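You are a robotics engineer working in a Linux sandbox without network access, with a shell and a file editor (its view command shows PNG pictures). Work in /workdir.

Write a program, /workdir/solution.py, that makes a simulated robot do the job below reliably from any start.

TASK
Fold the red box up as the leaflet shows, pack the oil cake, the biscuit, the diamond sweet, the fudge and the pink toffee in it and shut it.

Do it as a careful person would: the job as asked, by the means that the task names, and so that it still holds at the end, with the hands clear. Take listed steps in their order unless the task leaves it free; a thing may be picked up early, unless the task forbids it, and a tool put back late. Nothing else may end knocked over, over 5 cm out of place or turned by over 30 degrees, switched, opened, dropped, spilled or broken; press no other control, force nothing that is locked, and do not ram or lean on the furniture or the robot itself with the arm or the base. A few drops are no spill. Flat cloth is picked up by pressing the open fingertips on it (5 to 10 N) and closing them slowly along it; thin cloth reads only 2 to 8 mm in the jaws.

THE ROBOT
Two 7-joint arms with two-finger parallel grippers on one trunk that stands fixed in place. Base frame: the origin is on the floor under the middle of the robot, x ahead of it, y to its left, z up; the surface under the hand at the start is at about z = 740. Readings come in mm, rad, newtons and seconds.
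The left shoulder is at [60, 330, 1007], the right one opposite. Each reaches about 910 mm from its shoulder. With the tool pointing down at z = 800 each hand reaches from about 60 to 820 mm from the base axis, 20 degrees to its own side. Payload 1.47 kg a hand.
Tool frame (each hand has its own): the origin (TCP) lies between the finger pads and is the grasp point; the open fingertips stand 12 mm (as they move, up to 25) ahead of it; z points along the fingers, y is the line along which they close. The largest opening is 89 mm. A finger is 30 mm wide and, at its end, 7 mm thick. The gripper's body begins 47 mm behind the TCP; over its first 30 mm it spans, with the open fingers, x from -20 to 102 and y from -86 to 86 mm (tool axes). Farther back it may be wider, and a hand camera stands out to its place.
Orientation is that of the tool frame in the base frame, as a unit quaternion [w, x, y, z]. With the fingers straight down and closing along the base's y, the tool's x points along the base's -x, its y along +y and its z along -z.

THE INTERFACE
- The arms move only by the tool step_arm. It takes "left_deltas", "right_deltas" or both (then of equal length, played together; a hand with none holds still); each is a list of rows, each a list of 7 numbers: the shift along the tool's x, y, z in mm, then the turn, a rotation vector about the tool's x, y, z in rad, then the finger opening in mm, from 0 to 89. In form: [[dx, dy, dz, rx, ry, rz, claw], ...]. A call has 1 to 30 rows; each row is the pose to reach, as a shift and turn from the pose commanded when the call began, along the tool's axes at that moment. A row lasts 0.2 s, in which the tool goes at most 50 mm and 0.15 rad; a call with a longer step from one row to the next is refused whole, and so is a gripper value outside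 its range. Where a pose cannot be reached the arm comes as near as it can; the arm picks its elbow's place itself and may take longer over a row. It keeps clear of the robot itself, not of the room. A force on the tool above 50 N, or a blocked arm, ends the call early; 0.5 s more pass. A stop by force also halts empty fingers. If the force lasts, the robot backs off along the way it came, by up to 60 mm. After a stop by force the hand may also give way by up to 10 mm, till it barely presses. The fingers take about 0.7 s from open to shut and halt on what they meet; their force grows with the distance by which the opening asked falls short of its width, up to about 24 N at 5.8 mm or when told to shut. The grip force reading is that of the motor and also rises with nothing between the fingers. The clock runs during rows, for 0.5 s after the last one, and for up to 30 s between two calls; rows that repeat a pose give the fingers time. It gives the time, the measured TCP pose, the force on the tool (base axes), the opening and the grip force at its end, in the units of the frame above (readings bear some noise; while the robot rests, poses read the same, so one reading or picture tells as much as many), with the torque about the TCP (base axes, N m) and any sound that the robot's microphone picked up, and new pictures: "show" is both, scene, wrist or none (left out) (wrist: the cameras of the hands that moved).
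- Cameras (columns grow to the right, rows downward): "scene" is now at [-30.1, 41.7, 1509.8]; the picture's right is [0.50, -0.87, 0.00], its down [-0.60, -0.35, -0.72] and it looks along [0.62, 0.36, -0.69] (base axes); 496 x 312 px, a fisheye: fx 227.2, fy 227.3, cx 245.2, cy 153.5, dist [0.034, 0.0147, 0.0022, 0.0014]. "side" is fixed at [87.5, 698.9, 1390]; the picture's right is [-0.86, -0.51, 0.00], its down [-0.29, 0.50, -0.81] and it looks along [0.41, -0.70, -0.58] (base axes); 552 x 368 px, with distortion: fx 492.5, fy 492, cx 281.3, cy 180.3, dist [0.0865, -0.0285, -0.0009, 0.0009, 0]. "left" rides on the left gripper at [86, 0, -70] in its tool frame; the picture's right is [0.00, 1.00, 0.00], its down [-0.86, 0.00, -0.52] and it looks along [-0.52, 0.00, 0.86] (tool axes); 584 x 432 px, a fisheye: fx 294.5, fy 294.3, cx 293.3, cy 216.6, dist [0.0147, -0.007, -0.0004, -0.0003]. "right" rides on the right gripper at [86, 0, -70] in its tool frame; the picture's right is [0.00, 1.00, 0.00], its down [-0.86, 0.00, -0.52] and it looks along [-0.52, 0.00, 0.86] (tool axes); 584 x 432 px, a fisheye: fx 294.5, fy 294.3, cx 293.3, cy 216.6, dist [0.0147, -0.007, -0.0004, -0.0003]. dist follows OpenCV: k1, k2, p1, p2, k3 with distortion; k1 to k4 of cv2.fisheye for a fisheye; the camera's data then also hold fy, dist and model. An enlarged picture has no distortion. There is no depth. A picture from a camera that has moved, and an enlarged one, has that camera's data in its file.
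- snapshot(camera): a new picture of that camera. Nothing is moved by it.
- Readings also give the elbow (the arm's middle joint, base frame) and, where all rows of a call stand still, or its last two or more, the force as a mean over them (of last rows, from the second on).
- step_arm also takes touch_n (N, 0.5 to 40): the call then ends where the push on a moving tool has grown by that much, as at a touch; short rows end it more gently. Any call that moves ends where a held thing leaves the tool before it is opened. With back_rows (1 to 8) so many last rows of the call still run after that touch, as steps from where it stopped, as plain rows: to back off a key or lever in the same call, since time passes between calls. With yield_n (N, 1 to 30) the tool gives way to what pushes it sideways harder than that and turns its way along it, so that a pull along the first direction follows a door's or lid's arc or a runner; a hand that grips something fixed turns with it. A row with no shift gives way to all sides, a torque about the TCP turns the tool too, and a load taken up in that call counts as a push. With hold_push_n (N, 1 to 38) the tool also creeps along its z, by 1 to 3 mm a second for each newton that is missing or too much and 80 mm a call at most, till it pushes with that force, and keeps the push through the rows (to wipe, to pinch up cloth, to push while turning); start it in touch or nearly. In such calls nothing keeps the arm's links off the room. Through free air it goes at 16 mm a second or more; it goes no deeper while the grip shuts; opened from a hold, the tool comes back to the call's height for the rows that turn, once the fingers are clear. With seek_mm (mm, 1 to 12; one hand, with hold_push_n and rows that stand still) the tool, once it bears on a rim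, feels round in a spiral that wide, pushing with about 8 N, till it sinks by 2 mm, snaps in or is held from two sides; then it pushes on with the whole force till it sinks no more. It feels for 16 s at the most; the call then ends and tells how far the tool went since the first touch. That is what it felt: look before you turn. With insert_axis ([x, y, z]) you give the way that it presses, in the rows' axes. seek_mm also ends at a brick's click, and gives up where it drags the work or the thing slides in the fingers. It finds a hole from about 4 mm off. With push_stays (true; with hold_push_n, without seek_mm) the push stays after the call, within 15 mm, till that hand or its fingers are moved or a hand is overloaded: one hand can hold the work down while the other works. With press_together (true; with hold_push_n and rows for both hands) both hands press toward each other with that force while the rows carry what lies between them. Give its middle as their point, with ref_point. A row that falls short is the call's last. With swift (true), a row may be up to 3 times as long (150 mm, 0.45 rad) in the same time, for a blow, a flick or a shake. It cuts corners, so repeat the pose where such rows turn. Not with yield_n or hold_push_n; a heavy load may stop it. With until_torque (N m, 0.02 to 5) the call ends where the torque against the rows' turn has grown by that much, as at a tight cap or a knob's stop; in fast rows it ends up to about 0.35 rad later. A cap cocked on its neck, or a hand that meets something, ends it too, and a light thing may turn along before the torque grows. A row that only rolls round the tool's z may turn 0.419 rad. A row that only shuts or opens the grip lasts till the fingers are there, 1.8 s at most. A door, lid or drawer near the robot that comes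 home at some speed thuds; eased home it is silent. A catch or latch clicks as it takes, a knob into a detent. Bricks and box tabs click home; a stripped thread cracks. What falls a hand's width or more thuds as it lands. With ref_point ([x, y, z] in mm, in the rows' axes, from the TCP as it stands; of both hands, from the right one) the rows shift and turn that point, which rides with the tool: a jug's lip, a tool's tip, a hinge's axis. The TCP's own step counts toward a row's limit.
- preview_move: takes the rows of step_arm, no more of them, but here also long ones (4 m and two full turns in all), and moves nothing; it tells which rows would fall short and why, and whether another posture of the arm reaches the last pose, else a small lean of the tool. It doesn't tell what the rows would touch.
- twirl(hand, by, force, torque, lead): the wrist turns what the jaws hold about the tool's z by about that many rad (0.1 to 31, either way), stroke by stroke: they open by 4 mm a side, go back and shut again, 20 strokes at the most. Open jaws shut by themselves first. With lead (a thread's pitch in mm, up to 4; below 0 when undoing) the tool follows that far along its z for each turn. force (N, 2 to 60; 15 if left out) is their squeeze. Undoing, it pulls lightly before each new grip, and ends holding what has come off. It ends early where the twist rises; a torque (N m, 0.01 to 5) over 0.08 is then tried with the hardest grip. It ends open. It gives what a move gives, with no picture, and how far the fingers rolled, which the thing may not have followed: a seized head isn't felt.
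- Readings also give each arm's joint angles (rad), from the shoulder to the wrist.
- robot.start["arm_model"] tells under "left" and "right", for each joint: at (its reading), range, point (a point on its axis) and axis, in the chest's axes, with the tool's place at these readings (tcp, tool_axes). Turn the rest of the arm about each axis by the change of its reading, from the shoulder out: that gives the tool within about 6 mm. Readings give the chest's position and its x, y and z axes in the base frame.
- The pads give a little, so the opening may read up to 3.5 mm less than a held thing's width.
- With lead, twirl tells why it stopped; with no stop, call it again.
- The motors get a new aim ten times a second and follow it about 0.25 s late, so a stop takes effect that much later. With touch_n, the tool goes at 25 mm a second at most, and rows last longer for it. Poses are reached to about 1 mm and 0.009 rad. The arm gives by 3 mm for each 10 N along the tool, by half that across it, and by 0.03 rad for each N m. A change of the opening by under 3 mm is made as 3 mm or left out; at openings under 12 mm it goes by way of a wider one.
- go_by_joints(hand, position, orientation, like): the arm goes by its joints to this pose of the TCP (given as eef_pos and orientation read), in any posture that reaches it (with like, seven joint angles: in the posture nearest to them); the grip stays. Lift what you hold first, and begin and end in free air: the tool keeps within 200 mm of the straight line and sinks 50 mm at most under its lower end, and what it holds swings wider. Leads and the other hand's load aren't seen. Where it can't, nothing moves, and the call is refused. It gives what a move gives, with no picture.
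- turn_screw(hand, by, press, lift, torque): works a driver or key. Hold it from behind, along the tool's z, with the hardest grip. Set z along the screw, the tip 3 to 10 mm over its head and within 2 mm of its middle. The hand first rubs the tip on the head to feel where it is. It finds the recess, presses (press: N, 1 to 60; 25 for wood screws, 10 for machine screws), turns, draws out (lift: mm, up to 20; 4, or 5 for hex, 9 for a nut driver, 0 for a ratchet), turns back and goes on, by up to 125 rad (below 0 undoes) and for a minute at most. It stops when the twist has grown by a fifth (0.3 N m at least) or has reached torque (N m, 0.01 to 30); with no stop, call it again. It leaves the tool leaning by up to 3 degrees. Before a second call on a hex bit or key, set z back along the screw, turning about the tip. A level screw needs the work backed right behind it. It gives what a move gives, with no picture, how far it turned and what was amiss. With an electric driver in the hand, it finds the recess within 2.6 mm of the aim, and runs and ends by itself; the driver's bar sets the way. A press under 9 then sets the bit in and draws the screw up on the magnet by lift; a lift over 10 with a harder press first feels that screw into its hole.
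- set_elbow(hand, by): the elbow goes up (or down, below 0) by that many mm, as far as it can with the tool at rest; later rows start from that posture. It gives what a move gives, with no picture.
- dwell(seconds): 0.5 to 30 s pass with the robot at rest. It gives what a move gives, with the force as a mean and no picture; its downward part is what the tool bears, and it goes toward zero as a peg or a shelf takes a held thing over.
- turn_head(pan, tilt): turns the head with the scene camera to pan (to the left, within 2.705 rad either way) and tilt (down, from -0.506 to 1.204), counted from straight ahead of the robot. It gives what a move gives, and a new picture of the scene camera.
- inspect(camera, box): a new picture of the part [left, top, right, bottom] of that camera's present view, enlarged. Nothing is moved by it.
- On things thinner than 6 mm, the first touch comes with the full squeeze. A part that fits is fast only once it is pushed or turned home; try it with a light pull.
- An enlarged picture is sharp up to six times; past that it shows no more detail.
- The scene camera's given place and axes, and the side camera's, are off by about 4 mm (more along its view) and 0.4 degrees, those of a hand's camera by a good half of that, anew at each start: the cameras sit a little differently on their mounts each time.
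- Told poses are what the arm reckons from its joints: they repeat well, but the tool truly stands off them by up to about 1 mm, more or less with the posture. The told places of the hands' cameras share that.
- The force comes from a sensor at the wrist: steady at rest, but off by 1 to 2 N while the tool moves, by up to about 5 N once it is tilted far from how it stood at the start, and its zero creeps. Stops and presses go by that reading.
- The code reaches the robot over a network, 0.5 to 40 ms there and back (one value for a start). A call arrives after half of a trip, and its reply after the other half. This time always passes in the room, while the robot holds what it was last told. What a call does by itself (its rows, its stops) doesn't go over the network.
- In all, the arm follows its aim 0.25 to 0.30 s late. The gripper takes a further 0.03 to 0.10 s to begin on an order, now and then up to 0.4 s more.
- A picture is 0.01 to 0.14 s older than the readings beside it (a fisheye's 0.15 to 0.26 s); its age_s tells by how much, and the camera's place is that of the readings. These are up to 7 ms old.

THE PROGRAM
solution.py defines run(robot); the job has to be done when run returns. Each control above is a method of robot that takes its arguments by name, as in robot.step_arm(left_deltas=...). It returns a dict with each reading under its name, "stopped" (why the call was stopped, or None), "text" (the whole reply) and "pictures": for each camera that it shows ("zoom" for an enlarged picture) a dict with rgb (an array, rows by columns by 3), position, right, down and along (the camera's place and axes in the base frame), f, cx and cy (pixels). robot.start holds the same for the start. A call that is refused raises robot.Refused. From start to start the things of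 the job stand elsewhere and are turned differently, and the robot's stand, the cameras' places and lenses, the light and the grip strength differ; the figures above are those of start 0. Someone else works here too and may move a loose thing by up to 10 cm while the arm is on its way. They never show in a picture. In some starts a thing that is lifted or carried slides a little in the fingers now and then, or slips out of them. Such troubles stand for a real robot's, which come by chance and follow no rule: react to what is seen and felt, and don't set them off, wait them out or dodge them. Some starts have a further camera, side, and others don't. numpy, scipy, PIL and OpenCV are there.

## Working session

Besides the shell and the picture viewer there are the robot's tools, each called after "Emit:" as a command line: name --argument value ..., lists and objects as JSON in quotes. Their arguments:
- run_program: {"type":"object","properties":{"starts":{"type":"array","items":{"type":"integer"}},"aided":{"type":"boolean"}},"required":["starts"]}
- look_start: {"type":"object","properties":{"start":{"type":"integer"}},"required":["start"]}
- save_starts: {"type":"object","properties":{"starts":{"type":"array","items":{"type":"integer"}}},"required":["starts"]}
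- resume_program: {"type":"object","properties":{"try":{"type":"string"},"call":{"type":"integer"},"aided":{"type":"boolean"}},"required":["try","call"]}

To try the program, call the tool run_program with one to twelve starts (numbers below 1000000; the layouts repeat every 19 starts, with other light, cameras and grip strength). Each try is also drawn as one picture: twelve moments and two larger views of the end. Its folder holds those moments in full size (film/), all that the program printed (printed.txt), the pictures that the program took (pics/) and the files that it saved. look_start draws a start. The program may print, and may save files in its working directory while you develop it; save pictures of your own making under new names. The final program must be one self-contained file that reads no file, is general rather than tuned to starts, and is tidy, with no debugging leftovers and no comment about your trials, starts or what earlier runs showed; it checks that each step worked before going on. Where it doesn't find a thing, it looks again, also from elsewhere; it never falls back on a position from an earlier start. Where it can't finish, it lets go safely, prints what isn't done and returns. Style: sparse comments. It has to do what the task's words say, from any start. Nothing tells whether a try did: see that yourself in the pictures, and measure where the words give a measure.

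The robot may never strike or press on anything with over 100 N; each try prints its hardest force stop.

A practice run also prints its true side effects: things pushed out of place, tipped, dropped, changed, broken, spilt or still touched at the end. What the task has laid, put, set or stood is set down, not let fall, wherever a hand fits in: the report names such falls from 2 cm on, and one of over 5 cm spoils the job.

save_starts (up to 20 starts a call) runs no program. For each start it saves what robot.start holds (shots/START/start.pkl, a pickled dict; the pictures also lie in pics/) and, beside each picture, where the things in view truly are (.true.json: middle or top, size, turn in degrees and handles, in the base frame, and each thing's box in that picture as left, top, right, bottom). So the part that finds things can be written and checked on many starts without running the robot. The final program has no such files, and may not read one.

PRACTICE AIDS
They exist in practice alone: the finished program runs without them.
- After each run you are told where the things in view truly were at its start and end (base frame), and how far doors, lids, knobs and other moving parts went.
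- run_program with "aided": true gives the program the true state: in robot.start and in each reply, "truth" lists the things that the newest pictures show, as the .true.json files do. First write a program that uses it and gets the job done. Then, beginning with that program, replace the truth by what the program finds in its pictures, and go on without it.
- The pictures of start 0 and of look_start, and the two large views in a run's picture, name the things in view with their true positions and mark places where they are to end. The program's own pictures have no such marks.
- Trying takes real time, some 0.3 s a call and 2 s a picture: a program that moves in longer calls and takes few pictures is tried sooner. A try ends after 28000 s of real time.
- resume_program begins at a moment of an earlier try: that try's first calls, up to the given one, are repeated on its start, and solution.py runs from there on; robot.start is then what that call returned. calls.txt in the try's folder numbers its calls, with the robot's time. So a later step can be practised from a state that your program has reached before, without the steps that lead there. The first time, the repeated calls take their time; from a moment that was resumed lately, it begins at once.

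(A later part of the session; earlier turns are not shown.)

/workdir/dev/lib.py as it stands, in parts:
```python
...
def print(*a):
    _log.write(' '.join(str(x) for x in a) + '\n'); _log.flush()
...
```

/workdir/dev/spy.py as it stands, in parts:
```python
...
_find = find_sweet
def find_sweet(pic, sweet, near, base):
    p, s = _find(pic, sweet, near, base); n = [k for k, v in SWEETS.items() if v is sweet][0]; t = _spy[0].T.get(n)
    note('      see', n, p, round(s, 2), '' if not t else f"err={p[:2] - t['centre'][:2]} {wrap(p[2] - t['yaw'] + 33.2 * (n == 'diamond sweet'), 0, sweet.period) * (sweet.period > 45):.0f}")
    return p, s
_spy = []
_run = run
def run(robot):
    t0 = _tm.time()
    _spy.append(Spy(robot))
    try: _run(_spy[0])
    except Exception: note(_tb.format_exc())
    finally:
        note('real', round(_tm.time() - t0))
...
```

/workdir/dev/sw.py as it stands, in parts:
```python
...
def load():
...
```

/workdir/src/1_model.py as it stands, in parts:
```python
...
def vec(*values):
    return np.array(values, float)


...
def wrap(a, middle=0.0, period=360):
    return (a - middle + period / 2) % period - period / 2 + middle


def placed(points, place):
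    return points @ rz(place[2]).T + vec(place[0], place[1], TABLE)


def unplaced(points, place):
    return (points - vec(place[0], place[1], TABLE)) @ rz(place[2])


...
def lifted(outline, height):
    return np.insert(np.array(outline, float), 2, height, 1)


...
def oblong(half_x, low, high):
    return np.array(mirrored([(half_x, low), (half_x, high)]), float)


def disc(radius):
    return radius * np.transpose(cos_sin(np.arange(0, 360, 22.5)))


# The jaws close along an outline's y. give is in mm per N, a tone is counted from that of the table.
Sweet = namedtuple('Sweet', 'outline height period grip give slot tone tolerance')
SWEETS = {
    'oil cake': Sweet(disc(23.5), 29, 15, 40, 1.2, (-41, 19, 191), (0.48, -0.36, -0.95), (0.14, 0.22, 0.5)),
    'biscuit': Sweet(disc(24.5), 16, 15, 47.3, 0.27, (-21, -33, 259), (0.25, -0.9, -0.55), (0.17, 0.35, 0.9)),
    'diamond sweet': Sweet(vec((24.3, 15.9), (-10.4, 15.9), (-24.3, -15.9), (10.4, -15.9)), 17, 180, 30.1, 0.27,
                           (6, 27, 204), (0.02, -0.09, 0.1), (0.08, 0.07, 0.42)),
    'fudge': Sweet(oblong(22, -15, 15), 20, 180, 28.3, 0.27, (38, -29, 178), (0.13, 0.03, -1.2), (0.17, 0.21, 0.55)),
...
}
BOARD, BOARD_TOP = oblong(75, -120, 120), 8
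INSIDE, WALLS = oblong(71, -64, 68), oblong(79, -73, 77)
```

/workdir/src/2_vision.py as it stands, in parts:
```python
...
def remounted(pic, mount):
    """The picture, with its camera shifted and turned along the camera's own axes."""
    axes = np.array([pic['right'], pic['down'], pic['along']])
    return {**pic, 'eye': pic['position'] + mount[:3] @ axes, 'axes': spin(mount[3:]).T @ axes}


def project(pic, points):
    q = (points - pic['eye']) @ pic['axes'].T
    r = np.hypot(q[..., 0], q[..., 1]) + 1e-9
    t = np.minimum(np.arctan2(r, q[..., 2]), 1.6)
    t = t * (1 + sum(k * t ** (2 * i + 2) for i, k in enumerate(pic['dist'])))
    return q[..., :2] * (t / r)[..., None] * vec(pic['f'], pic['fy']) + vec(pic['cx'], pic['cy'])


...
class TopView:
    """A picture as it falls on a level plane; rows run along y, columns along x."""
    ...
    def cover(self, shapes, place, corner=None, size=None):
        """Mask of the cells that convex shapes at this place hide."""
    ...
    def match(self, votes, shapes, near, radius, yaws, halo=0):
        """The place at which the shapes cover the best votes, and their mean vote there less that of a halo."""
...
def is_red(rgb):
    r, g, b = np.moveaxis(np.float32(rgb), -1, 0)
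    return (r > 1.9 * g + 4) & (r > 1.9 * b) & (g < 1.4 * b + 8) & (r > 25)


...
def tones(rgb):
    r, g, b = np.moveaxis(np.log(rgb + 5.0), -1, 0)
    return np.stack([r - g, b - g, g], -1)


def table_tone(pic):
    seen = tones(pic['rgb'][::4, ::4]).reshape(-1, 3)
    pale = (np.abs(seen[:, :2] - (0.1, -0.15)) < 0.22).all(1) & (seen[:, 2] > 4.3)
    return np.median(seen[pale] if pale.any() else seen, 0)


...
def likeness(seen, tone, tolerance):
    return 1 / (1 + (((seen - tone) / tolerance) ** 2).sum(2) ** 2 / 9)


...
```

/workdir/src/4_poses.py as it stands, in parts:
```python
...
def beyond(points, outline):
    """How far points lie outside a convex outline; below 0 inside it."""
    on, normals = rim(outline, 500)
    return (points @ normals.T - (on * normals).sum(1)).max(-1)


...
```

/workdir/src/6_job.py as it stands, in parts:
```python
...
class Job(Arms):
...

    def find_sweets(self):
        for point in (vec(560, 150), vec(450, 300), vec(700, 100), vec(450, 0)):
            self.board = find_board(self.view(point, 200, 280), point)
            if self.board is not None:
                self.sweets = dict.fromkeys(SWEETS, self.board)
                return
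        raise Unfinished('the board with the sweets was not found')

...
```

```bash
cd /workdir; cat > dev/tone.py <<'E'
import sys, pickle, glob
sys.path.insert(0,'/workdir')
exec(''.join(open(f).read() for f in sorted(glob.glob('/workdir/src/[1-7]*.py'))))
np.set_printoptions(suppress=True, precision=2, linewidth=200)
def cases(pattern):
    for f in sorted(glob.glob(pattern)):
        for d in pickle.load(open(f,'rb')):
            if d['cam']!='left' or not ({'spot','find_sweets'} & set(d['where'])): continue
            pic = remounted(d['pic'], d['mounts']['left'])
            for n, s in SWEETS.items():
                t = d['truth'].get(n)
                if not t: continue
                place = vec(*t['centre'][:2], t['yaw'] - 33.2*(n=='diamond sweet'))
                px = project(pic, vec(*t['centre']))
                if not (40 < px[0] < 540 and 25 < px[1] < 215): continue
                inbox = beyond(unplaced(np.r_[place[:2],0], d['place'])[:2], WALLS) < 0
                yield f.split('/')[1], d['n'], n, pic, place, inbox, d
if __name__ == '__main__':
    R = {}
    for run, k, n, pic, place, inbox, d in cases('runs/05[6-9]*/data.pkl'):
        s = SWEETS[n]; base = 3 if inbox else BOARD_TOP
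        shape = np.vstack([lifted(s.outline*.85, z) for z in (base+5, base + min(s.height, 20))])
        view = TopView(pic, place, 50, 1, base+10)
        seen = tones(cv2.GaussianBlur(view.rgb,(0,0),.7)) - table_tone(pic)
        m = view.cover([shape], place) > 0
        p, sc = find_sweet(pic, s, place, base)
        R.setdefault((n, inbox), []).append((run, *np.median(seen[m],0), *seen[m].std(0), sc, np.linalg.norm(p[:2]-place[:2])))
    for key in sorted(R):
        a = np.array([r[1:] for r in R[key]])
        print(key, len(a), 'tone', SWEETS[key[0]].tone, 'med', np.median(a[:,:3],0), 'min', a[:,:3].min(0), 'max', a[:,:3].max(0), 'sd', a[:,3:6].mean(0), 'score', np.percentile(a[:,6],[0,10,50]), 'err', np.percentile(a[:,7],[50,90,100]))
E
time python3 dev/tone.py
```

```text
('biscuit', np.False_) 31 tone (0.25, -0.9, -0.55) med [ 0.18 -0.68 -0.67] min [ 0.11 -1.   -1.28] max [ 0.22 -0.47 -0.48] sd [0.12 0.28 0.54] score [0.31 0.37 0.45] err [1.65 1.79 2.68]
('biscuit', np.True_) 25 tone (0.25, -0.9, -0.55) med [ 0.35 -0.62 -1.08] min [ 0.28 -0.79 -1.37] max [ 0.45 -0.51 -0.89] sd [0.27 0.25 0.83] score [0.48 0.48 0.51] err [1.26 2.26 2.53]
('diamond sweet', np.False_) 42 tone (0.02, -0.09, 0.1) med [ 0.03 -0.08  0.13] min [-0.03 -0.1  -0.07] max [ 0.05 -0.06  0.26] sd [0.01 0.02 0.11] score [0.18 0.45 0.59] err [ 1.65  5.04 12.41]
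('diamond sweet', np.True_) 18 tone (0.02, -0.09, 0.1) med [ 0.04 -0.09  0.09] min [ 0.   -0.1  -0.03] max [ 0.06 -0.06  0.25] sd [0.01 0.01 0.07] score [0.6  0.61 0.78] err [1.26 2.35 2.88]
('fudge', np.False_) 49 tone (0.13, 0.03, -1.2) med [ 0.13 -0.03 -1.09] min [ 0.01 -0.15 -1.9 ] max [0.27 0.14 0.05] sd [0.08 0.13 0.25] score [0.02 0.24 0.62] err [ 2.43 15.   85.49]
('fudge', np.True_) 12 tone (0.13, 0.03, -1.2) med [ 0.21  0.01 -1.4 ] min [ 0.15 -0.02 -1.55] max [ 0.25  0.02 -1.12] sd [0.06 0.05 0.14] score [0.7  0.73 0.76] err [1.32 1.98 2.53]
('oil cake', np.False_) 19 tone (0.48, -0.36, -0.95) med [ 0.51 -0.4  -0.91] min [ 0.44 -0.47 -1.04] max [ 0.53 -0.26 -0.75] sd [0.13 0.14 0.22] score [0.6  0.61 0.66] err [3.05 6.1  7.69]
('oil cake', np.True_) 36 tone (0.48, -0.36, -0.95) med [ 0.55 -0.39 -1.03] min [ 0.51 -0.49 -1.25] max [ 0.6  -0.26 -0.89] sd [0.12 0.2  0.3 ] score [0.28 0.3  0.4 ] err [1.85 3.43 5.06]
('pink toffee', np.False_) 62 tone (0.3, 0.2, -0.1) med [ 0.3   0.19 -0.11] min [ 0.02  0.16 -0.36] max [0.33 0.23 0.15] sd [0.03 0.03 0.17] score [0.64 0.72 0.82] err [1.26 2.   3.58]
('pink toffee', np.True_) 6 tone (0.3, 0.2, -0.1) med [ 0.32  0.18 -0.19] min [ 0.25  0.17 -0.26] max [0.36 0.19 0.01] sd [0.03 0.01 0.09] score [0.84 0.84 0.85] err [1.01 2.17 2.68]
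real	0m10.856s
user	0m10.038s
sys	0m0.444s
```

```bash
cd /workdir; cat > dev/tone2.py <<'E'
import sys; sys.path.insert(0,'dev')
from tone import *
rows=[]
for run,k,n,pic,place,inbox,d in cases('runs/05[89]*/data.pkl'):
    if n!='oil cake' or not inbox: continue
    sweet=SWEETS[n]; base=3
    shape = np.vstack([lifted(sweet.outline, z) for z in (base, base + min(sweet.height, 20))])
    pic = {**pic, 'rgb': pic['rgb'][:240]}
    tone=sweet.tone; p=place
    for half, cell in ((150, 2), (50, 0.8)):
        view = TopView(pic, p, half, cell, base + 10)
        seen = tones(cv2.GaussianBlur(view.rgb, (0, 0), 0.7)) - table_tone(pic)
        votes = likeness(seen, tone, sweet.tolerance) * (1 - likeness(seen, (0, 0, -0.2), (0.03, 0.03, 0.4)))
        p, score = view.match(votes, [shape], p, 50, [0], 10)
        m=view.cover([shape], p)
        tone = np.average(seen, (0, 1), m * votes + 1e-9)
    a=np.uint8(view.rgb)[...,::-1].copy(); b=np.uint8(np.dstack([votes]*3)*255)
    c,_=cv2.findContours(np.uint8(m),0,1); cv2.drawContours(b,c,-1,(0,255,0),1)
    cv2.putText(b,f'{score:.2f}',(2,12),0,.4,(0,255,255))
    rows.append((score,np.vstack([a,b])))
rows.sort(key=lambda r:r[0])
cv2.imwrite('v/a.png',cv2.resize(np.hstack([r[1] for r in rows[::4][:8]]),None,fx=1.3,fy=1.3))
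E
python3 dev/tone2.py
```

```text
(no output)
```

View /workdir/v/a.png

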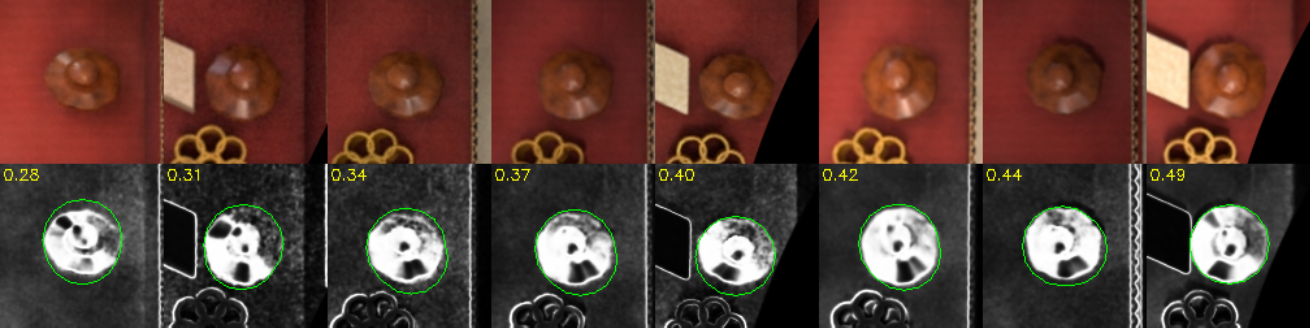

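```bash
cd /workdir; python3 - <<'E'
import sys; sys.path.insert(0,'dev'); from sub import *
sub('2',"""        votes = likeness(seen, tone, sweet.tolerance) * (1 - likeness(seen, (0, 0, -0.2), (0.03, 0.03, 0.4)))
""","""        table, card = likeness(seen, (0, 0, -0.2), (0.03, 0.03, 0.4)), likeness(seen, (0.9, 0.1, -1.4), (0.25, 0.14, 2))
        votes = likeness(seen, tone, sweet.tolerance) * (1 - table) * (1 - card)
""")
E
cat > dev/tone3.py <<'E'
import sys; sys.path.insert(0,'dev')
from tone import *
T=[];F={}
for f in sorted(glob.glob('runs/05[7-9]*/data.pkl')):
    for d in pickle.load(open(f,'rb')):
        if d['cam']!='left' or not d['folds'].get('back'): continue
        pic = remounted(d['pic'], d['mounts']['left'])
        c=placed(vec(0,0,0),d['place']); px=project(pic,c)
        if not (60<px[0]<520 and 30<px[1]<220): continue
        view=TopView(pic,c,60,2,3); s=(tones(view.rgb)-table_tone(pic))[is_red(view.rgb)]
        T.append(np.median(s,0))
        for n,sw in SWEETS.items():
            t=d['all'].get(n)
            if t and np.linalg.norm(np.subtract(t['centre'][:2],c[:2]))>230:
                F.setdefault(n,[]).append(find_sweet(pic,sw,c,3)[1])
print(np.percentile(T,[0,10,50,90,100],axis=0))
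for n in F: print(n,len(F[n]),np.percentile(F[n],[50,90,100]))
E
python3 dev/tone3.py; python3 dev/tone.py | sed 's/tone.*score/score/'
```

```text
[[ 0.81 -0.04 -1.72]
 [ 0.83 -0.04 -1.56]
 [ 0.86 -0.02 -1.28]
 [ 0.88  0.01 -1.01]
 [ 0.89  0.04 -0.79]]
oil cake 9 [0.07 0.07 0.07]
biscuit 31 [0.57 0.68 0.71]
diamond sweet 33 [0.21 0.29 0.34]
fudge 45 [0.3  0.6  0.66]
pink toffee 67 [0.22 0.67 0.71]
('biscuit', np.False_) 31 score [0.32 0.37 0.45] err [1.65 1.79 2.68]
('biscuit', np.True_) 25 score [0.51 0.53 0.56] err [1.26 1.75 2.53]
('diamond sweet', np.False_) 42 score [0.18 0.43 0.57] err [ 1.65  5.04 12.41]
('diamond sweet', np.True_) 18 score [0.57 0.58 0.75] err [1.26 2.35 2.88]
('fudge', np.False_) 49 score [0.04 0.27 0.54] err [ 2.43 16.03 93.82]
('fudge', np.True_) 12 score [0.68 0.69 0.71] err [1.44 1.79 2.  ]
('oil cake', np.False_) 19 score [0.56 0.58 0.62] err [2.68 6.1  7.35]
('oil cake', np.True_) 36 score [0.42 0.46 0.54] err [1.62 3.21 4.82]
('pink toffee', np.False_) 62 score [0.58 0.61 0.69] err [1.26 2.   3.58]
('pink toffee', np.True_) 6 score [0.64 0.65 0.67] err [1.79 2.68 2.68]
```

```bash
cd /workdir; sed -i 's/likeness(seen, (0.9, 0.1, -1.4), (0.25, 0.14, 2))/likeness(seen, (0.86, 0, -1.3), (0.13, 0.1, 1.5))/' src/2_vision.py
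python3 - <<'E'
s=open('/workdir/dev/tone3.py').read()
s=s.replace("F.setdefault(n,[]).append(find_sweet(pic,sw,c,3)[1])","""p,sc=find_sweet(pic,sw,c,3)
                if np.linalg.norm(p[:2]-t['centre'][:2])>30:
                    F.setdefault(n,[]).append(sc)
                    if sc>.28: print(f,d['n'],n,round(sc,2),unplaced(np.r_[p[:2],0],d['place'])[:2], min((round(np.linalg.norm(p[:2]-o['centre'][:2])),m) for m,o in d['all'].items() if 'centre' in o))""")
open('/workdir/dev/tone3.py','w').write(s)
E
python3 dev/tone3.py | tail -40; python3 dev/tone.py | sed 's/tone.*score/score/'
```

```text
runs/059_start6/data.pkl 274 pink toffee 0.69 [ 4.55 26.37] (0, 'diamond sweet')
runs/059_start6/data.pkl 276 fudge 0.58 [ 4.49 26.79] (1, 'diamond sweet')
runs/059_start6/data.pkl 276 pink toffee 0.64 [ 4.89 27.58] (1, 'diamond sweet')
runs/059_start6/data.pkl 295 pink toffee 0.62 [ 39.1  -30.93] (2, 'fudge')
runs/059_start6/data.pkl 297 pink toffee 0.67 [ 5.04 26.76] (1, 'diamond sweet')
runs/059_start8/data.pkl 244 biscuit 0.71 [-40.72  19.36] (1, 'oil cake')
runs/059_start8/data.pkl 244 fudge 0.57 [-35.53  16.94] (6, 'oil cake')
runs/059_start8/data.pkl 246 biscuit 0.7 [-39.95  19.31] (1, 'oil cake')
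runs/059_start8/data.pkl 246 fudge 0.51 [-40.35  17.71] (1, 'oil cake')
runs/059_start8/data.pkl 246 pink toffee 0.29 [-39.95  17.71] (1, 'oil cake')
runs/059_start8/data.pkl 261 fudge 0.54 [-35.55  16.9 ] (6, 'oil cake')
runs/059_start8/data.pkl 263 fudge 0.29 [-95.04  41.96] (42, 'red box left side')
runs/059_start8/data.pkl 278 fudge 0.65 [ 5.3  26.78] (0, 'diamond sweet')
runs/059_start8/data.pkl 278 pink toffee 0.71 [ 4.9  26.38] (0, 'diamond sweet')
runs/059_start8/data.pkl 280 fudge 0.58 [ 6.55 25.56] (1, 'diamond sweet')
runs/059_start8/data.pkl 280 pink toffee 0.62 [ 6.96 26.76] (2, 'diamond sweet')
runs/059_start8/data.pkl 297 pink toffee 0.67 [ 39.02 -30.63] (1, 'fudge')
runs/059_start9/data.pkl 213 fudge 0.28 [ -62.8 -124.4] (47, 'red box left front ear')
runs/059_start9/data.pkl 239 biscuit 0.6 [-42.43  17.53] (2, 'oil cake')
runs/059_start9/data.pkl 239 fudge 0.28 [ -65.4  -121.31] (47, 'red box left front ear')
runs/059_start9/data.pkl 241 biscuit 0.6 [-39.98  20.03] (2, 'oil cake')
runs/059_start9/data.pkl 241 pink toffee 0.29 [-40.78  21.23] (2, 'oil cake')
runs/059_start9/data.pkl 243 biscuit 0.58 [-42.78  22.84] (4, 'oil cake')
runs/059_start9/data.pkl 243 fudge 0.32 [-95.16  45.68] (44, 'red box left side')
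runs/059_start9/data.pkl 245 biscuit 0.6 [-42.38  18.44] (1, 'oil cake')
runs/059_start9/data.pkl 245 fudge 0.32 [-105.18   28.09] (34, 'red box left side')
runs/059_start9/data.pkl 247 biscuit 0.63 [-42.38  20.84] (2, 'oil cake')
runs/059_start9/data.pkl 247 fudge 0.34 [-101.16   42.48] (44, 'red box left side')
runs/059_start9/data.pkl 249 biscuit 0.57 [-41.98  21.24] (2, 'oil cake')
runs/059_start9/data.pkl 249 fudge 0.34 [-96.77  36.08] (36, 'red box left side')
[[ 0.81 -0.04 -1.72]
 [ 0.83 -0.04 -1.56]
 [ 0.86 -0.02 -1.28]
 [ 0.88  0.01 -1.01]
 [ 0.89  0.04 -0.79]]
oil cake 9 [0.08 0.08 0.08]
biscuit 31 [0.6  0.71 0.75]
diamond sweet 33 [0.22 0.3  0.35]
fudge 45 [0.32 0.62 0.69]
pink toffee 67 [0.24 0.7  0.75]
('biscuit', np.False_) 31 score [0.31 0.37 0.45] err [1.65 1.79 2.68]
('biscuit', np.True_) 25 score [0.51 0.53 0.56] err [1.26 1.75 2.53]
('diamond sweet', np.False_) 42 score [0.18 0.44 0.59] err [ 1.65  5.04 12.41]
('diamond sweet', np.True_) 18 score [0.6  0.61 0.78] err [1.26 2.35 2.88]
('fudge', np.False_) 49 score [0.02 0.24 0.6 ] err [ 2.43 15.   85.49]
('fudge', np.True_) 12 score [0.79 0.79 0.82] err [1.05 1.98 2.43]
('oil cake', np.False_) 19 score [0.58 0.6  0.65] err [3.05 6.1  7.69]
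('oil cake', np.True_) 36 score [0.45 0.48 0.56] err [1.35 2.94 4.82]
('pink toffee', np.False_) 62 score [0.64 0.7  0.81] err [1.26 2.   3.58]
('pink toffee', np.True_) 6 score [0.84 0.84 0.85] err [1.13 2.17 2.68]
```

```bash
cd /workdir; cat > dev/tone4.py <<'E'
import sys; sys.path.insert(0,'dev')
from tone import *
def fs(pic, sweet, near, base):
    shape = np.vstack([lifted(sweet.outline, z) for z in (base, base + min(sweet.height, 20))])
    pic = {**pic, 'rgb': pic['rgb'][:240]}
    tone, place, out = sweet.tone, near, []
    for half, cell, step in ((150, 2, 12), (50, 0.8, 3)):
        view = TopView(pic, place, half, cell, base + 10)
        seen = tones(cv2.GaussianBlur(view.rgb, (0, 0), 0.7)) - table_tone(pic)
        table, card = likeness(seen, (0, 0, -0.2), (0.03, 0.03, 0.4)), likeness(seen, (0.86, 0, -1.3), (0.13, 0.1, 1.5))
        votes = likeness(seen, tone, sweet.tolerance) * (1 - table) * (1 - card)
        place, score = view.match(votes, [shape], place, 50, range(0, sweet.period, step) if sweet.period > 45 else [0], 10)
        tone = np.average(seen, (0, 1), view.cover([shape], place) * votes + 1e-9)
        out += [score, likeness(tone[None, None], sweet.tone, sweet.tolerance)[0, 0]]
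    return place, out, view
T={};F={};bad=[]
for run,k,n,pic,place,inbox,d in cases('runs/05[6-9]*/data.pkl'):
    p,o,v=fs(pic,SWEETS[n],place,3 if inbox else 8)
    e=np.linalg.norm(p[:2]-place[:2])
    if e<9: T.setdefault(n,[]).append(o)
    if e>6 or o[2]<.33:
        view = TopView(pic, place, 50, .8, 18); a=np.uint8(view.rgb)[...,::-1].copy()
        cv2.putText(a,f'{run[4:]} {k} {o[2]:.2f} e{e:.0f}',(1,10),0,.33,(0,255,255)); cv2.putText(a,f'{d["where"][1][:4]} {np.linalg.norm(pic["eye"][:2]-place[:2]):.0f}',(1,120),0,.33,(0,255,255)); bad.append(a)
for f in sorted(glob.glob('runs/05[7-9]*/data.pkl')):
    for d in pickle.load(open(f,'rb')):
        if d['cam']!='left' or not d['folds'].get('back'): continue
        pic = remounted(d['pic'], d['mounts']['left'])
        c=placed(vec(0,0,0),d['place']); px=project(pic,c)
        if not (60<px[0]<520 and 30<px[1]<220): continue
        for n,sw in SWEETS.items():
            t=d['all'].get(n)
            if t and np.linalg.norm(np.subtract(t['centre'][:2],c[:2]))>230:
                p,o,_=fs(pic,sw,c,3)
                if np.linalg.norm(p[:2]-t['centre'][:2])>30 and o[2]>.25: F.setdefault(n,[]).append(o)
for n in SWEETS:
    print(n,'true min',np.min(T[n],0),'p10',np.percentile(T[n],10,axis=0),'| false max',np.max(F.get(n,[[0]*4]),0), 'prod', np.min(np.prod(np.array(T[n])[:,2:],1)).round(2), np.max(np.prod(np.array(F.get(n,[[0]*4]))[:,2:],1)).round(2))
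bad=bad[:20]; bad+=[bad[0]*0]*(-len(bad)%10)
cv2.imwrite('v/a.png',np.vstack([np.hstack(bad[i:i+10]) for i in range(0,len(bad),10)]))
E
python3 dev/tone4.py
```

```text
oil cake true min [0.37 0.96 0.45 0.87] p10 [0.42 0.98 0.51 0.95] | false max [0 0 0 0] prod 0.44 0
biscuit true min [0.37 0.61 0.31 0.53] p10 [0.47 0.81 0.38 0.79] | false max [0.16 0.27 0.75 0.24] prod 0.2 0.16
diamond sweet true min [0.33 0.61 0.38 0.6 ] p10 [0.49 0.97 0.5  0.97] | false max [0.28 0.95 0.35 0.94] prod 0.38 0.28
fudge true min [0.3  0.74 0.14 0.61] p10 [0.44 0.88 0.43 0.84] | false max [0.25 0.82 0.69 0.73] prod 0.1 0.28
pink toffee true min [0.31 0.67 0.64 0.5 ] p10 [0.65 0.95 0.71 0.95] | false max [0.11 0.21 0.75 0.15] prod 0.32 0.11
```

View /workdir/v/a.png

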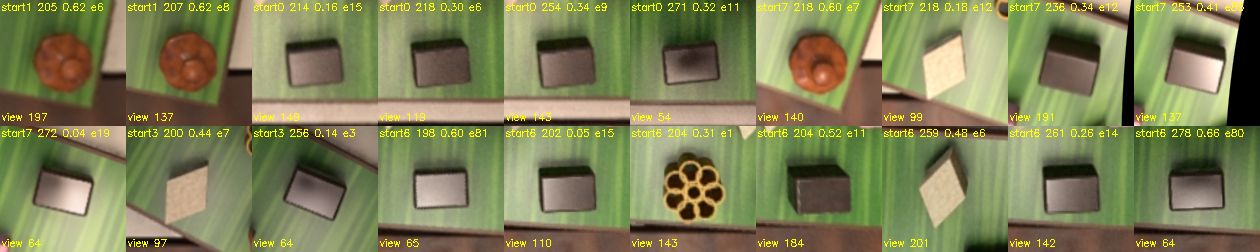

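```bash
cd /workdir; cat > dev/tone5.py <<'E'
import sys; sys.path.insert(0,'dev')
from tone import *
P={}
for run,k,n,pic,place,inbox,d in cases('runs/05[6-9]*/data.pkl'):
    s=SWEETS[n]; base=3 if inbox else 8
    view = TopView(pic, place, 40, 1, base+s.height)
    seen = tones(cv2.GaussianBlur(view.rgb,(0,0),.7)) - table_tone(pic)
    m = view.cover([lifted(s.outline*.8, base+s.height)], place) > 0
    if n in ('fudge','diamond sweet','pink toffee'): P.setdefault(n,[]).append(seen[m])
for n in P:
    a=np.vstack(P[n]); print(n)
    for lo in np.arange(-2.2,.6,.3):
        b=a[(a[:,2]>lo)&(a[:,2]<lo+.3)]
        if len(b)>200: print('  ',round(lo+.15,2),len(b),'r',np.percentile(b[:,0],[5,50,95]),'b',np.percentile(b[:,1],[5,50,95]))
E
python3 dev/tone5.py
```

```text
diamond sweet
   0.05 38204 r [-0.    0.03  0.06] b [-0.11 -0.08 -0.06]
   0.35 7382 r [-0.04  0.01  0.04] b [-0.1  -0.07 -0.05]
fudge
   -2.05 546 r [0.25 0.31 0.35] b [-0.24 -0.16 -0.07]
   -1.75 3600 r [0.18 0.26 0.34] b [-0.2  -0.09  0.08]
   -1.45 14704 r [0.13 0.2  0.27] b [-0.1  -0.01  0.1 ]
   -1.15 15287 r [0.08 0.16 0.23] b [-0.15 -0.05  0.06]
   -0.85 9176 r [0.04 0.11 0.16] b [-0.14 -0.03  0.04]
   -0.55 6208 r [0.   0.07 0.12] b [-0.08  0.    0.05]
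   -0.25 3298 r [-0.    0.03  0.09] b [-0.02  0.04  0.06]
   0.05 2331 r [-0.04  0.    0.02] b [0.03 0.07 0.07]
   0.35 300 r [-0.11 -0.02  0.  ] b [0.06 0.07 0.09]
pink toffee
   -0.55 236 r [0.31 0.36 0.41] b [0.17 0.2  0.26]
   -0.25 26261 r [0.27 0.32 0.36] b [0.16 0.19 0.23]
   0.05 27880 r [0.07 0.26 0.32] b [0.16 0.19 0.21]
```

```bash
cd /workdir; cat > dev/tone6.py <<'E'
import sys; sys.path.insert(0,'dev')
from tone import *
TONES = {
 'oil cake': [((0.52, -0.38, -0.95), (0.16, 0.22, 0.55))],
 'biscuit': [((0.25, -0.9, -0.55), (0.17, 0.35, 0.9))],
 'diamond sweet': [((0.02, -0.09, 0.1), (0.08, 0.055, 0.42))],
 'fudge': [((0.17, -0.03, -1.25), (0.13, 0.17, 0.55)), ((0.03, 0.05, -0.2), (0.07, 0.05, 0.45))],
 'pink toffee': [((0.27, 0.2, -0.1), (0.16, 0.08, 0.45))]}
def fs(pic, n, near, base, adapt):
    sweet=SWEETS[n]
    shape = np.vstack([lifted(sweet.outline, z) for z in (base, base + min(sweet.height, 20))])
    pic = {**pic, 'rgb': pic['rgb'][:240]}
    shift, place = 0, near
    for half, cell, step in ((150, 2, 12), (50, 0.8, 3)):
        view = TopView(pic, place, half, cell, base + 10)
        seen = tones(cv2.GaussianBlur(view.rgb, (0, 0), 0.7)) - table_tone(pic)
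        table, card = likeness(seen, (0, 0, -0.2), (0.03, 0.03, 0.4)), likeness(seen, (0.86, 0, -1.3), (0.13, 0.1, 1.5))
        votes = np.max([likeness(seen - shift, *t) for t in TONES[n]], 0) * (1 - table) * (1 - card)
        place, score = view.match(votes, [shape], place, 50, range(0, sweet.period, step) if sweet.period > 45 else [0], 10)
        if adapt and len(TONES[n])==1: shift = np.average(seen, (0, 1), view.cover([shape], place) * votes + 1e-9) - TONES[n][0][0]
    return place, score
if __name__=='__main__':
  C=list(cases(sys.argv[1]))
  for adapt in (0,1):
    T={};F={};bad=[]
    for run,k,n,pic,place,inbox,d in C:
        p,o=fs(pic,n,place,3 if inbox else 8,adapt)
        e=np.linalg.norm(p[:2]-place[:2]); s=SWEETS[n]
        near=np.linalg.norm(pic['eye'][:2]-place[:2])<115
        T.setdefault(n,[]).append((o,e,abs(wrap(p[2]-place[2],0,s.period))*(s.period>45),near))
        if (e>5 or o<.36) and not adapt:
            view = TopView(pic, place, 50, .8, 18); a=np.uint8(view.rgb)[...,::-1].copy()
            c,_=cv2.findContours(np.uint8(view.cover([lifted(s.outline,18)],p)),0,1); cv2.drawContours(a,c,-1,(255,0,0),1)
            cv2.putText(a,f'{run[4:]} {k} {o:.2f} e{e:.0f}',(1,10),0,.33,(0,255,255)); cv2.putText(a,f'{np.linalg.norm(pic["eye"][:2]-place[:2]):.0f}',(1,120),0,.33,(0,255,255)); bad.append(a)
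    for f in sorted(glob.glob(sys.argv[1])):
        for d in pickle.load(open(f,'rb')):
            if d['cam']!='left' or not d['folds'].get('back'): continue
            pic = remounted(d['pic'], d['mounts']['left'])
            c=placed(vec(0,0,0),d['place']); px=project(pic,c)
            if not (60<px[0]<520 and 30<px[1]<220): continue
            for n,sw in SWEETS.items():
                t=d['all'].get(n)
                if t and np.linalg.norm(np.subtract(t['centre'][:2],c[:2]))>230:
                    p,o=fs(pic,n,c,3,adapt)
                    if np.linalg.norm(p[:2]-t['centre'][:2])>30: F.setdefault(n,[]).append(o)
    for n in SWEETS:
        a=np.array(T[n]); b=a[a[:,3]>0]
        print(adapt,n,'score',np.percentile(a[:,0],[0,10,50]),'err',np.percentile(a[:,1],[50,90,100]),'near err',np.percentile(b[:,1],[50,90,100]),'yaw',np.percentile(b[:,2],[50,100]),'| false',np.percentile(F.get(n,[0]),[50,90,100]))
    if bad:
        bad=bad[:20]; bad+=[bad[0]*0]*(-len(bad)%10)
        cv2.imwrite('v/a.png',np.vstack([np.hstack(bad[i:i+10]) for i in range(0,len(bad),10)]))
E
python3 dev/tone6.py 'runs/05[6-9]*/data.pkl'
```

```text
0 oil cake score [0.44 0.49 0.59] err [2.   4.42 7.69] near err [2.   3.22 4.68] yaw [0. 0.] | false [0.06 0.06 0.07]
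0 biscuit score [0.38 0.42 0.51] err [1.26 1.67 2.43] near err [1.26 1.65 2.43] yaw [0. 0.] | false [0.12 0.15 0.17]
0 diamond sweet score [0.31 0.49 0.65] err [1.44 3.42 6.6 ] near err [1.26 2.83 6.6 ] yaw [1.2 5.8] | false [0.13 0.25 0.29]
0 fudge score [0.21 0.41 0.62] err [ 1.65  4.02 10.56] near err [1.44 2.67 3.3 ] yaw [3. 9.] | false [0.13 0.2  0.21]
0 pink toffee score [0.46 0.67 0.79] err [1.26 1.79 3.94] near err [1.26 1.72 2.  ] yaw [2. 7.] | false [0.02 0.05 0.14]
1 oil cake score [0.47 0.53 0.6 ] err [2.   4.76 7.69] near err [2.   3.05 4.68] yaw [0. 0.] | false [0.08 0.12 0.18]
1 biscuit score [0.31 0.38 0.54] err [1.65 1.79 2.68] near err [1.65 1.79 2.68] yaw [0. 0.] | false [0.58 0.71 0.75]
1 diamond sweet score [0.2  0.48 0.66] err [ 1.26  3.75 12.41] near err [ 1.26  2.94 12.41] yaw [ 1.2 62.8] | false [0.22 0.3  0.35]
1 fudge score [0.21 0.41 0.62] err [ 1.65  4.02 10.56] near err [1.44 2.67 3.3 ] yaw [3. 9.] | false [0.13 0.2  0.21]
1 pink toffee score [0.65 0.71 0.81] err [1.26 1.85 3.94] near err [1.26 1.65 2.  ] yaw [2. 7.] | false [0.19 0.69 0.75]
```

View /workdir/v/a.png

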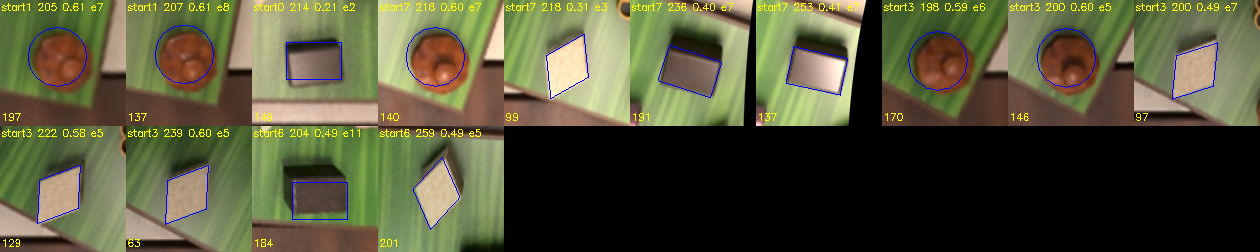

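```bash
cd /workdir; python3 - <<'E'
import sys; sys.path.insert(0,'dev'); from sub import *
cut('1','# The jaws close along','BOARD, BOARD_TOP','''# The jaws close along an outline's y. band: the heights between which a sweet shows its colour.
# A shade is a tone, counted from that of the table, with its tolerance; the glossy fudge has a second one for glare.
Sweet = namedtuple('Sweet', 'outline height period grips slot band shades')
SWEETS = {
    'oil cake': Sweet(disc(23.5), 29, 15, (40,), (-41, 19, 191), (1, 10), [((0.52, -0.38, -0.95), (0.16, 0.22, 0.55))]),
    'biscuit': Sweet(disc(24.5), 16, 15, (47.3, 46.3, 45.3, 44), (-21, -33, 259), (0, 16),
                     [((0.25, -0.9, -0.55), (0.17, 0.35, 0.9))]),
    'diamond sweet': Sweet(vec((24.3, 15.9), (-10.4, 15.9), (-24.3, -15.9), (10.4, -15.9)), 17, 180, (30.1, 29.1, 28),
                           (6, 27, 204), (14, 17), [((0.02, -0.09, 0.1), (0.08, 0.055, 0.42))]),
    'fudge': Sweet(oblong(22, -15, 15), 20, 180, (28.3, 27.3, 26), (38, -29, 178), (6, 20),
                   [((0.17, -0.03, -1.25), (0.13, 0.17, 0.55)), ((0.04, 0.04, -0.25), (0.07, 0.06, 0.5))]),
    'pink toffee': Sweet(oblong(17, -17, 17), 18, 90, (32.3, 31.3, 30), (47, 29, 180), (2, 18),
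                         [((0.27, 0.2, -0.1), (0.16, 0.08, 0.45))]),
}
''')
cut('2','def find_sweet',None,'''def find_sweet(pic, sweet, near, base):
    """The sweet's place on ground of this height, and how well it fits there."""
    shape = np.vstack([lifted(sweet.outline, base + z) for z in sweet.band])
    pic, place = {**pic, 'rgb': pic['rgb'][:240]}, near  # the fingers fill the rows below
    for half, cell, step in ((150, 2, 12), (50, 0.8, 3)):
        view = TopView(pic, place, half, cell, base + 10)
        seen = tones(cv2.GaussianBlur(view.rgb, (0, 0), 0.7)) - table_tone(pic)
        table, card = likeness(seen, (0, 0, -0.2), (0.03, 0.03, 0.4)), likeness(seen, (0.86, 0, -1.3), (0.13, 0.1, 1.5))
        votes = np.max([likeness(seen, *shade) for shade in sweet.shades], 0) * (1 - table) * (1 - card)
        place, score = view.match(votes, [shape], place, 50, range(0, sweet.period, step) if sweet.period > 45 else [0], 10)
    return place, score
''')
s=open('dev/tone6.py').read()
a=s.index('TONES = {'); b=s.index("if __name__")
s=s[:a]+"def fs(pic,n,near,base,adapt): return find_sweet(pic,SWEETS[n],near,base)\n"+s[b:].replace('for adapt in (0,1)','for adapt in (0,)')
open('dev/tone6.py','w').write(s)
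E
python3 dev/tone6.py 'runs/05[6-9]*/data.pkl'; for r in runs/05[89]_*; do echo $r; grep -E "squeeze|== pick" $r/log.txt | sed -E 's/\[[0-9]+\] [0-9.]+ squeeze<pick +\|l F=\[[^]]*\]//; s/, array.*\) ->/ /; s/\[.*//' | tr '\n' ';' | cut -c1-900; echo; done
```

```text
0 oil cake score [0.5  0.54 0.65] err [1.26 2.43 2.91] near err [1.26 2.43 2.91] yaw [0. 0.] | false [0.06 0.07 0.07]
0 biscuit score [0.38 0.42 0.51] err [1.26 1.67 2.43] near err [1.26 1.65 2.43] yaw [0. 0.] | false [0.12 0.15 0.17]
0 diamond sweet score [0.3  0.52 0.69] err [1.17 2.88 3.79] near err [1.01 1.84 3.22] yaw [1.  4.2] | false [0.14 0.25 0.28]
0 fudge score [0.25 0.44 0.62] err [1.65 3.69 8.63] near err [1.26 2.3  3.12] yaw [2. 9.] | false [0.16 0.26 0.29]
0 pink toffee score [0.47 0.69 0.79] err [1.26 2.   2.56] near err [1.26 1.79 2.04] yaw [1. 7.] | false [0.03 0.05 0.14]
runs/058_start0
 w=39.6 gf=4.2;   == pick ('oil cake'  True ; w=48.9 gf=6.0;   == pick ('biscuit'  True ; w=31.5 gf=4.2 ERRrot=;   == pick ('diamond sweet'  True ; w=29.7 gf=3.7;   == pick ('fudge'  True ; w=33.6 gf=3.3;   == pick ('pink toffee'  True ;

runs/058_start7
 w=41.2 gf=2.6; w=39.2 gf=5.0;   == pick ('oil cake'  True ; w=48.8 gf=4.0;   == pick ('biscuit'  True ; w=32.0 gf=2.9;   == pick ('diamond sweet'  True ; w=29.5 gf=2.4; w=29.5 gf=4.1;   == pick ('fudge'  True ; w=32.4; w=30.4; w=29.5; w=28.4; w=26.5; w=25.6; w=24.5; w=22.3;   == pick ('pink toffee'  False ; w=33.7 gf=3.0;   == pick ('pink toffee'  True ;

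runs/059_start2

runs/059_start3
 w=41.6 gf=4.1 left-tool; w=40.7 gf=2.3; w=38.4 gf=4.4 left-tool; w=37.3 gf=3.1;   == pick ('oil cake'  True ; w=48.8 gf=3.8;   == pick ('biscuit'  True ; w=32.4 gf=7.9;   == pick ('diamond sweet'  True ; w=29.7 gf=3.3;   == pick ('fudge'  True ; w=33.6 gf=4.0;   == pick ('pink toffee'  True ;

runs/059_start5

runs/059_start6
 w=40.8 gf=4.1 left-tool; w=40.4 gf=2.1; w=36.4 gf=9.0 left-tool; w=39.2 gf=7.9 left-tool; w=37.6 gf=2.4; w=35.2 gf=6.3 left-tool; w=34.4 gf=2.9;   == pick ('oil cake'  True ; w=47.6; w=45.6; w=44.8; w=43.6; w=41.6; w=40.8; w=39.6; w=37.6;   == pick ('biscuit'  False ; w=48.0; w=48.0 gf=5.0;   == pick ('biscuit'  True ; w=31.6 gf=3.9;   == pick ('diamond sweet'  True ; w=29.6 gf=4.3;   == pick ('fudge'  True ; w=33.6 gf=3.4;   == pick ('pink toffee'  True ;

runs/059_start8
 w=40.7 gf=3.2;   == pick ('oil cake'  True ; w=48.4 gf=3.4;   == pick ('biscuit'  True ; w=31.7 gf=4.6;   == pick ('diamond sweet'  True ; w=29.7 gf=4.0;   == pick ('fudge'  True ; w=33.7 gf=4.2;   == pick ('pink toffee'  True ;

runs/059_start9
 w=41.2 gf=4.6 left-tool; w=40.3 gf=2.3; w=38.1 gf=3.3 left-tool; w=37.5 gf=1.9; w=33.9 gf=7.3 left-tool; w=34.7 gf=3.8 left-tool; w=33.9 gf=2.7; w=32.5 gf=3.9;   == pick ('oil cake'  True ;
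```

```bash
cd /workdir; W=330 ./L 059_start5 | head -60 | cut -c1-330; grep -c "q=" runs/059_*/log.txt
```

```text
[1] 2.9 swing<stand_aside go_by_joints |l F=[-0.3 -0.2 -0.1] w=88.8 q=[ -30  -39   -2  137   -1   82 -121]
[2] 4.9 swing<stand_aside go_by_joints |r F=[ 0.2 -0.5  0.3] w=88.8 q=[ -38  -37   -2  136   -1   81 -130]
[3] 6.0 find_card<fold_tray turn_head
[4]  picture<find_card snapshot
[5] 9.4 calibrate<g  |r F=[-0.2 -0.9 -0.2] w=88.8
[6]  picture<calibrate snapshot
[7] 11.3 calibrate<g  |r F=[-0.7 -0.  -0.1] w=88.8
[8]  picture<calibrate snapshot
[9] 15.0 calibrate<g  |r F=[-0.  -0.  -0.1] w=88.8
[10]  picture<calibrate snapshot
[11] 18.8 calibrate<g  |r F=[-0.1 -0.3 -0.1] w=88.8
[12]  picture<calibrate snapshot
   == calibrate ('right',) -> True [357.4 -35.5 190.9] err=[-0.5 -0.4 -0.1]  [0.98]
[13] 21.9 park<overview  |l F=[-0.3  0.7 -0.1] w=88.8 |r F=[-0.1  0.  -0.1] w=88.8
[14]  picture<overview snapshot
   == look  -> None [357.2 -35.7 190.9] err=[-0.3 -0.3 -0.1]  [0.99]
[15] 24.5 arrange<g  |l F=[ 1.1 -2.3  7.8] w=0.0 |r F=[ 1.9 -1.   7.2] w=0.0
[16] 29.1 slide<arrange  |l F=[ 1.9 -1.7  6.9] w=0.0 |r F=[ 2.3 -3.1  9. ] w=0.0 <red box [441.0, -115.0, 742.0] -178.0 0>
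[17] 30.2 arrange<g  |l F=[-0.1 -0.   0. ] w=0.0 |r F=[ 0.1 -0.2 -0.1] w=0.0
[18] 32.3 park<overview  |l F=[ 0.2 -0.7  0.4] w=88.8 |r F=[ 0.3 -0.3  0.1] w=88.8
[19]  picture<overview snapshot
   == look  -> None [ 441.7 -114.3  182. ] err=[-0.7 -0.7  0. ]  [0.9]
   == arrange () -> None [ 441.7 -114.3  182. ]   
[20] 33.9 calibrate<g  |l F=[-0.2 -0.3  0.1] w=88.8 ERR=[10.  16.9 -8. ] ERRrot=[ 5. -4. 58.] ODD left hand out of reach, approached as far as the arm can: row 5 (row 5: the arm would meet the other arm; short by 22.0 mm and 0.052 rad)
[21] 36.4 let_go<g  |r F=[-0.1 -0.1 -0.2] w=88.8
[22] 38.9 let_go<g  |l F=[-0.2  0.1  0. ] w=88.8
   == let_go () -> None [ 441.7 -114.3  182. ]   
[23] 41.2 park<overview  |l F=[-0.6  0.  -0.4] w=88.8 ERRrot=[-5.  9. -0.] |r F=[-0.3 -0.  -0.1] w=88.8
[24]  picture<overview snapshot
   == look  -> None [ 441.8 -114.9  182.1] err=[-0.8 -0.1  0.1]  [1.0]
[25] 42.8 calibrate<g  |l F=[-0.2  0.  -0.1] w=88.8 ERR=[17.7 20.4 -9.2] ERRrot=[-9.  4.  3.] ODD left hand out of reach, approached as far as the arm can: row 5 (row 5: the arm would meet the other arm; short by 29.0 mm and 0.0 rad)
[26] 45.3 let_go<g  |r F=[-0.  -0.2  0. ] w=88.8
[27] 47.8 let_go<g  |l F=[-0.1  0.1 -0.1] w=88.8
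   == let_go () -> None [ 441.8 -114.9  182.1]   
[28] 50.1 park<overview  |l F=[-0.6 -0.1 -0.3] w=88.8 |r F=[-0.3 -0.1 -0.3] w=88.8
[29]  picture<overview snapshot
   == look  -> None [ 441.9 -114.4  182. ] err=[-0.9 -0.6  0. ]  [1.0]
[30] 51.7 calibrate<g  |l F=[-0.1 -0.2  0.1] w=88.8 ERR=[15.9 17.  -9.2] ODD left hand out of reach, approached as far as the arm can: row 5 (row 5: the arm would meet the other arm; short by 25.0 mm and 0.0 rad)
[31] 54.2 let_go<g  |r F=[-0.  -0.3 -0.2] w=88.8
[32] 56.7 let_go<g  |l F=[-0.4 -0.3 -0.3] w=88.8
   == let_go () -> None [ 441.9 -114.4  182. ]   
[33] 59.0 park<overview  |l F=[-0.6  0.1 -0.3] w=88.8 |r F=[-0.4 -0.1 -0.2] w=88.8
[34]  picture<overview snapshot
   == look  -> None [ 441.7 -114.6  182. ] err=[-0.7 -0.4  0. ]  [1.0]
[35] 61.6 let_go<g  |r F=[ 0.1 -0.4 -0.2] w=88.8
[36] 64.1 let_go<g  |l F=[-0.2  0.  -0.7] w=88.8
   == let_go () -> None [ 441.7 -114.6  182. ]   
real 153
runs/059_start2/log.txt:6
runs/059_start3/log.txt:10
runs/059_start5/log.txt:2
runs/059_start6/log.txt:10
runs/059_start8/log.txt:10
runs/059_start9/log.txt:6
```

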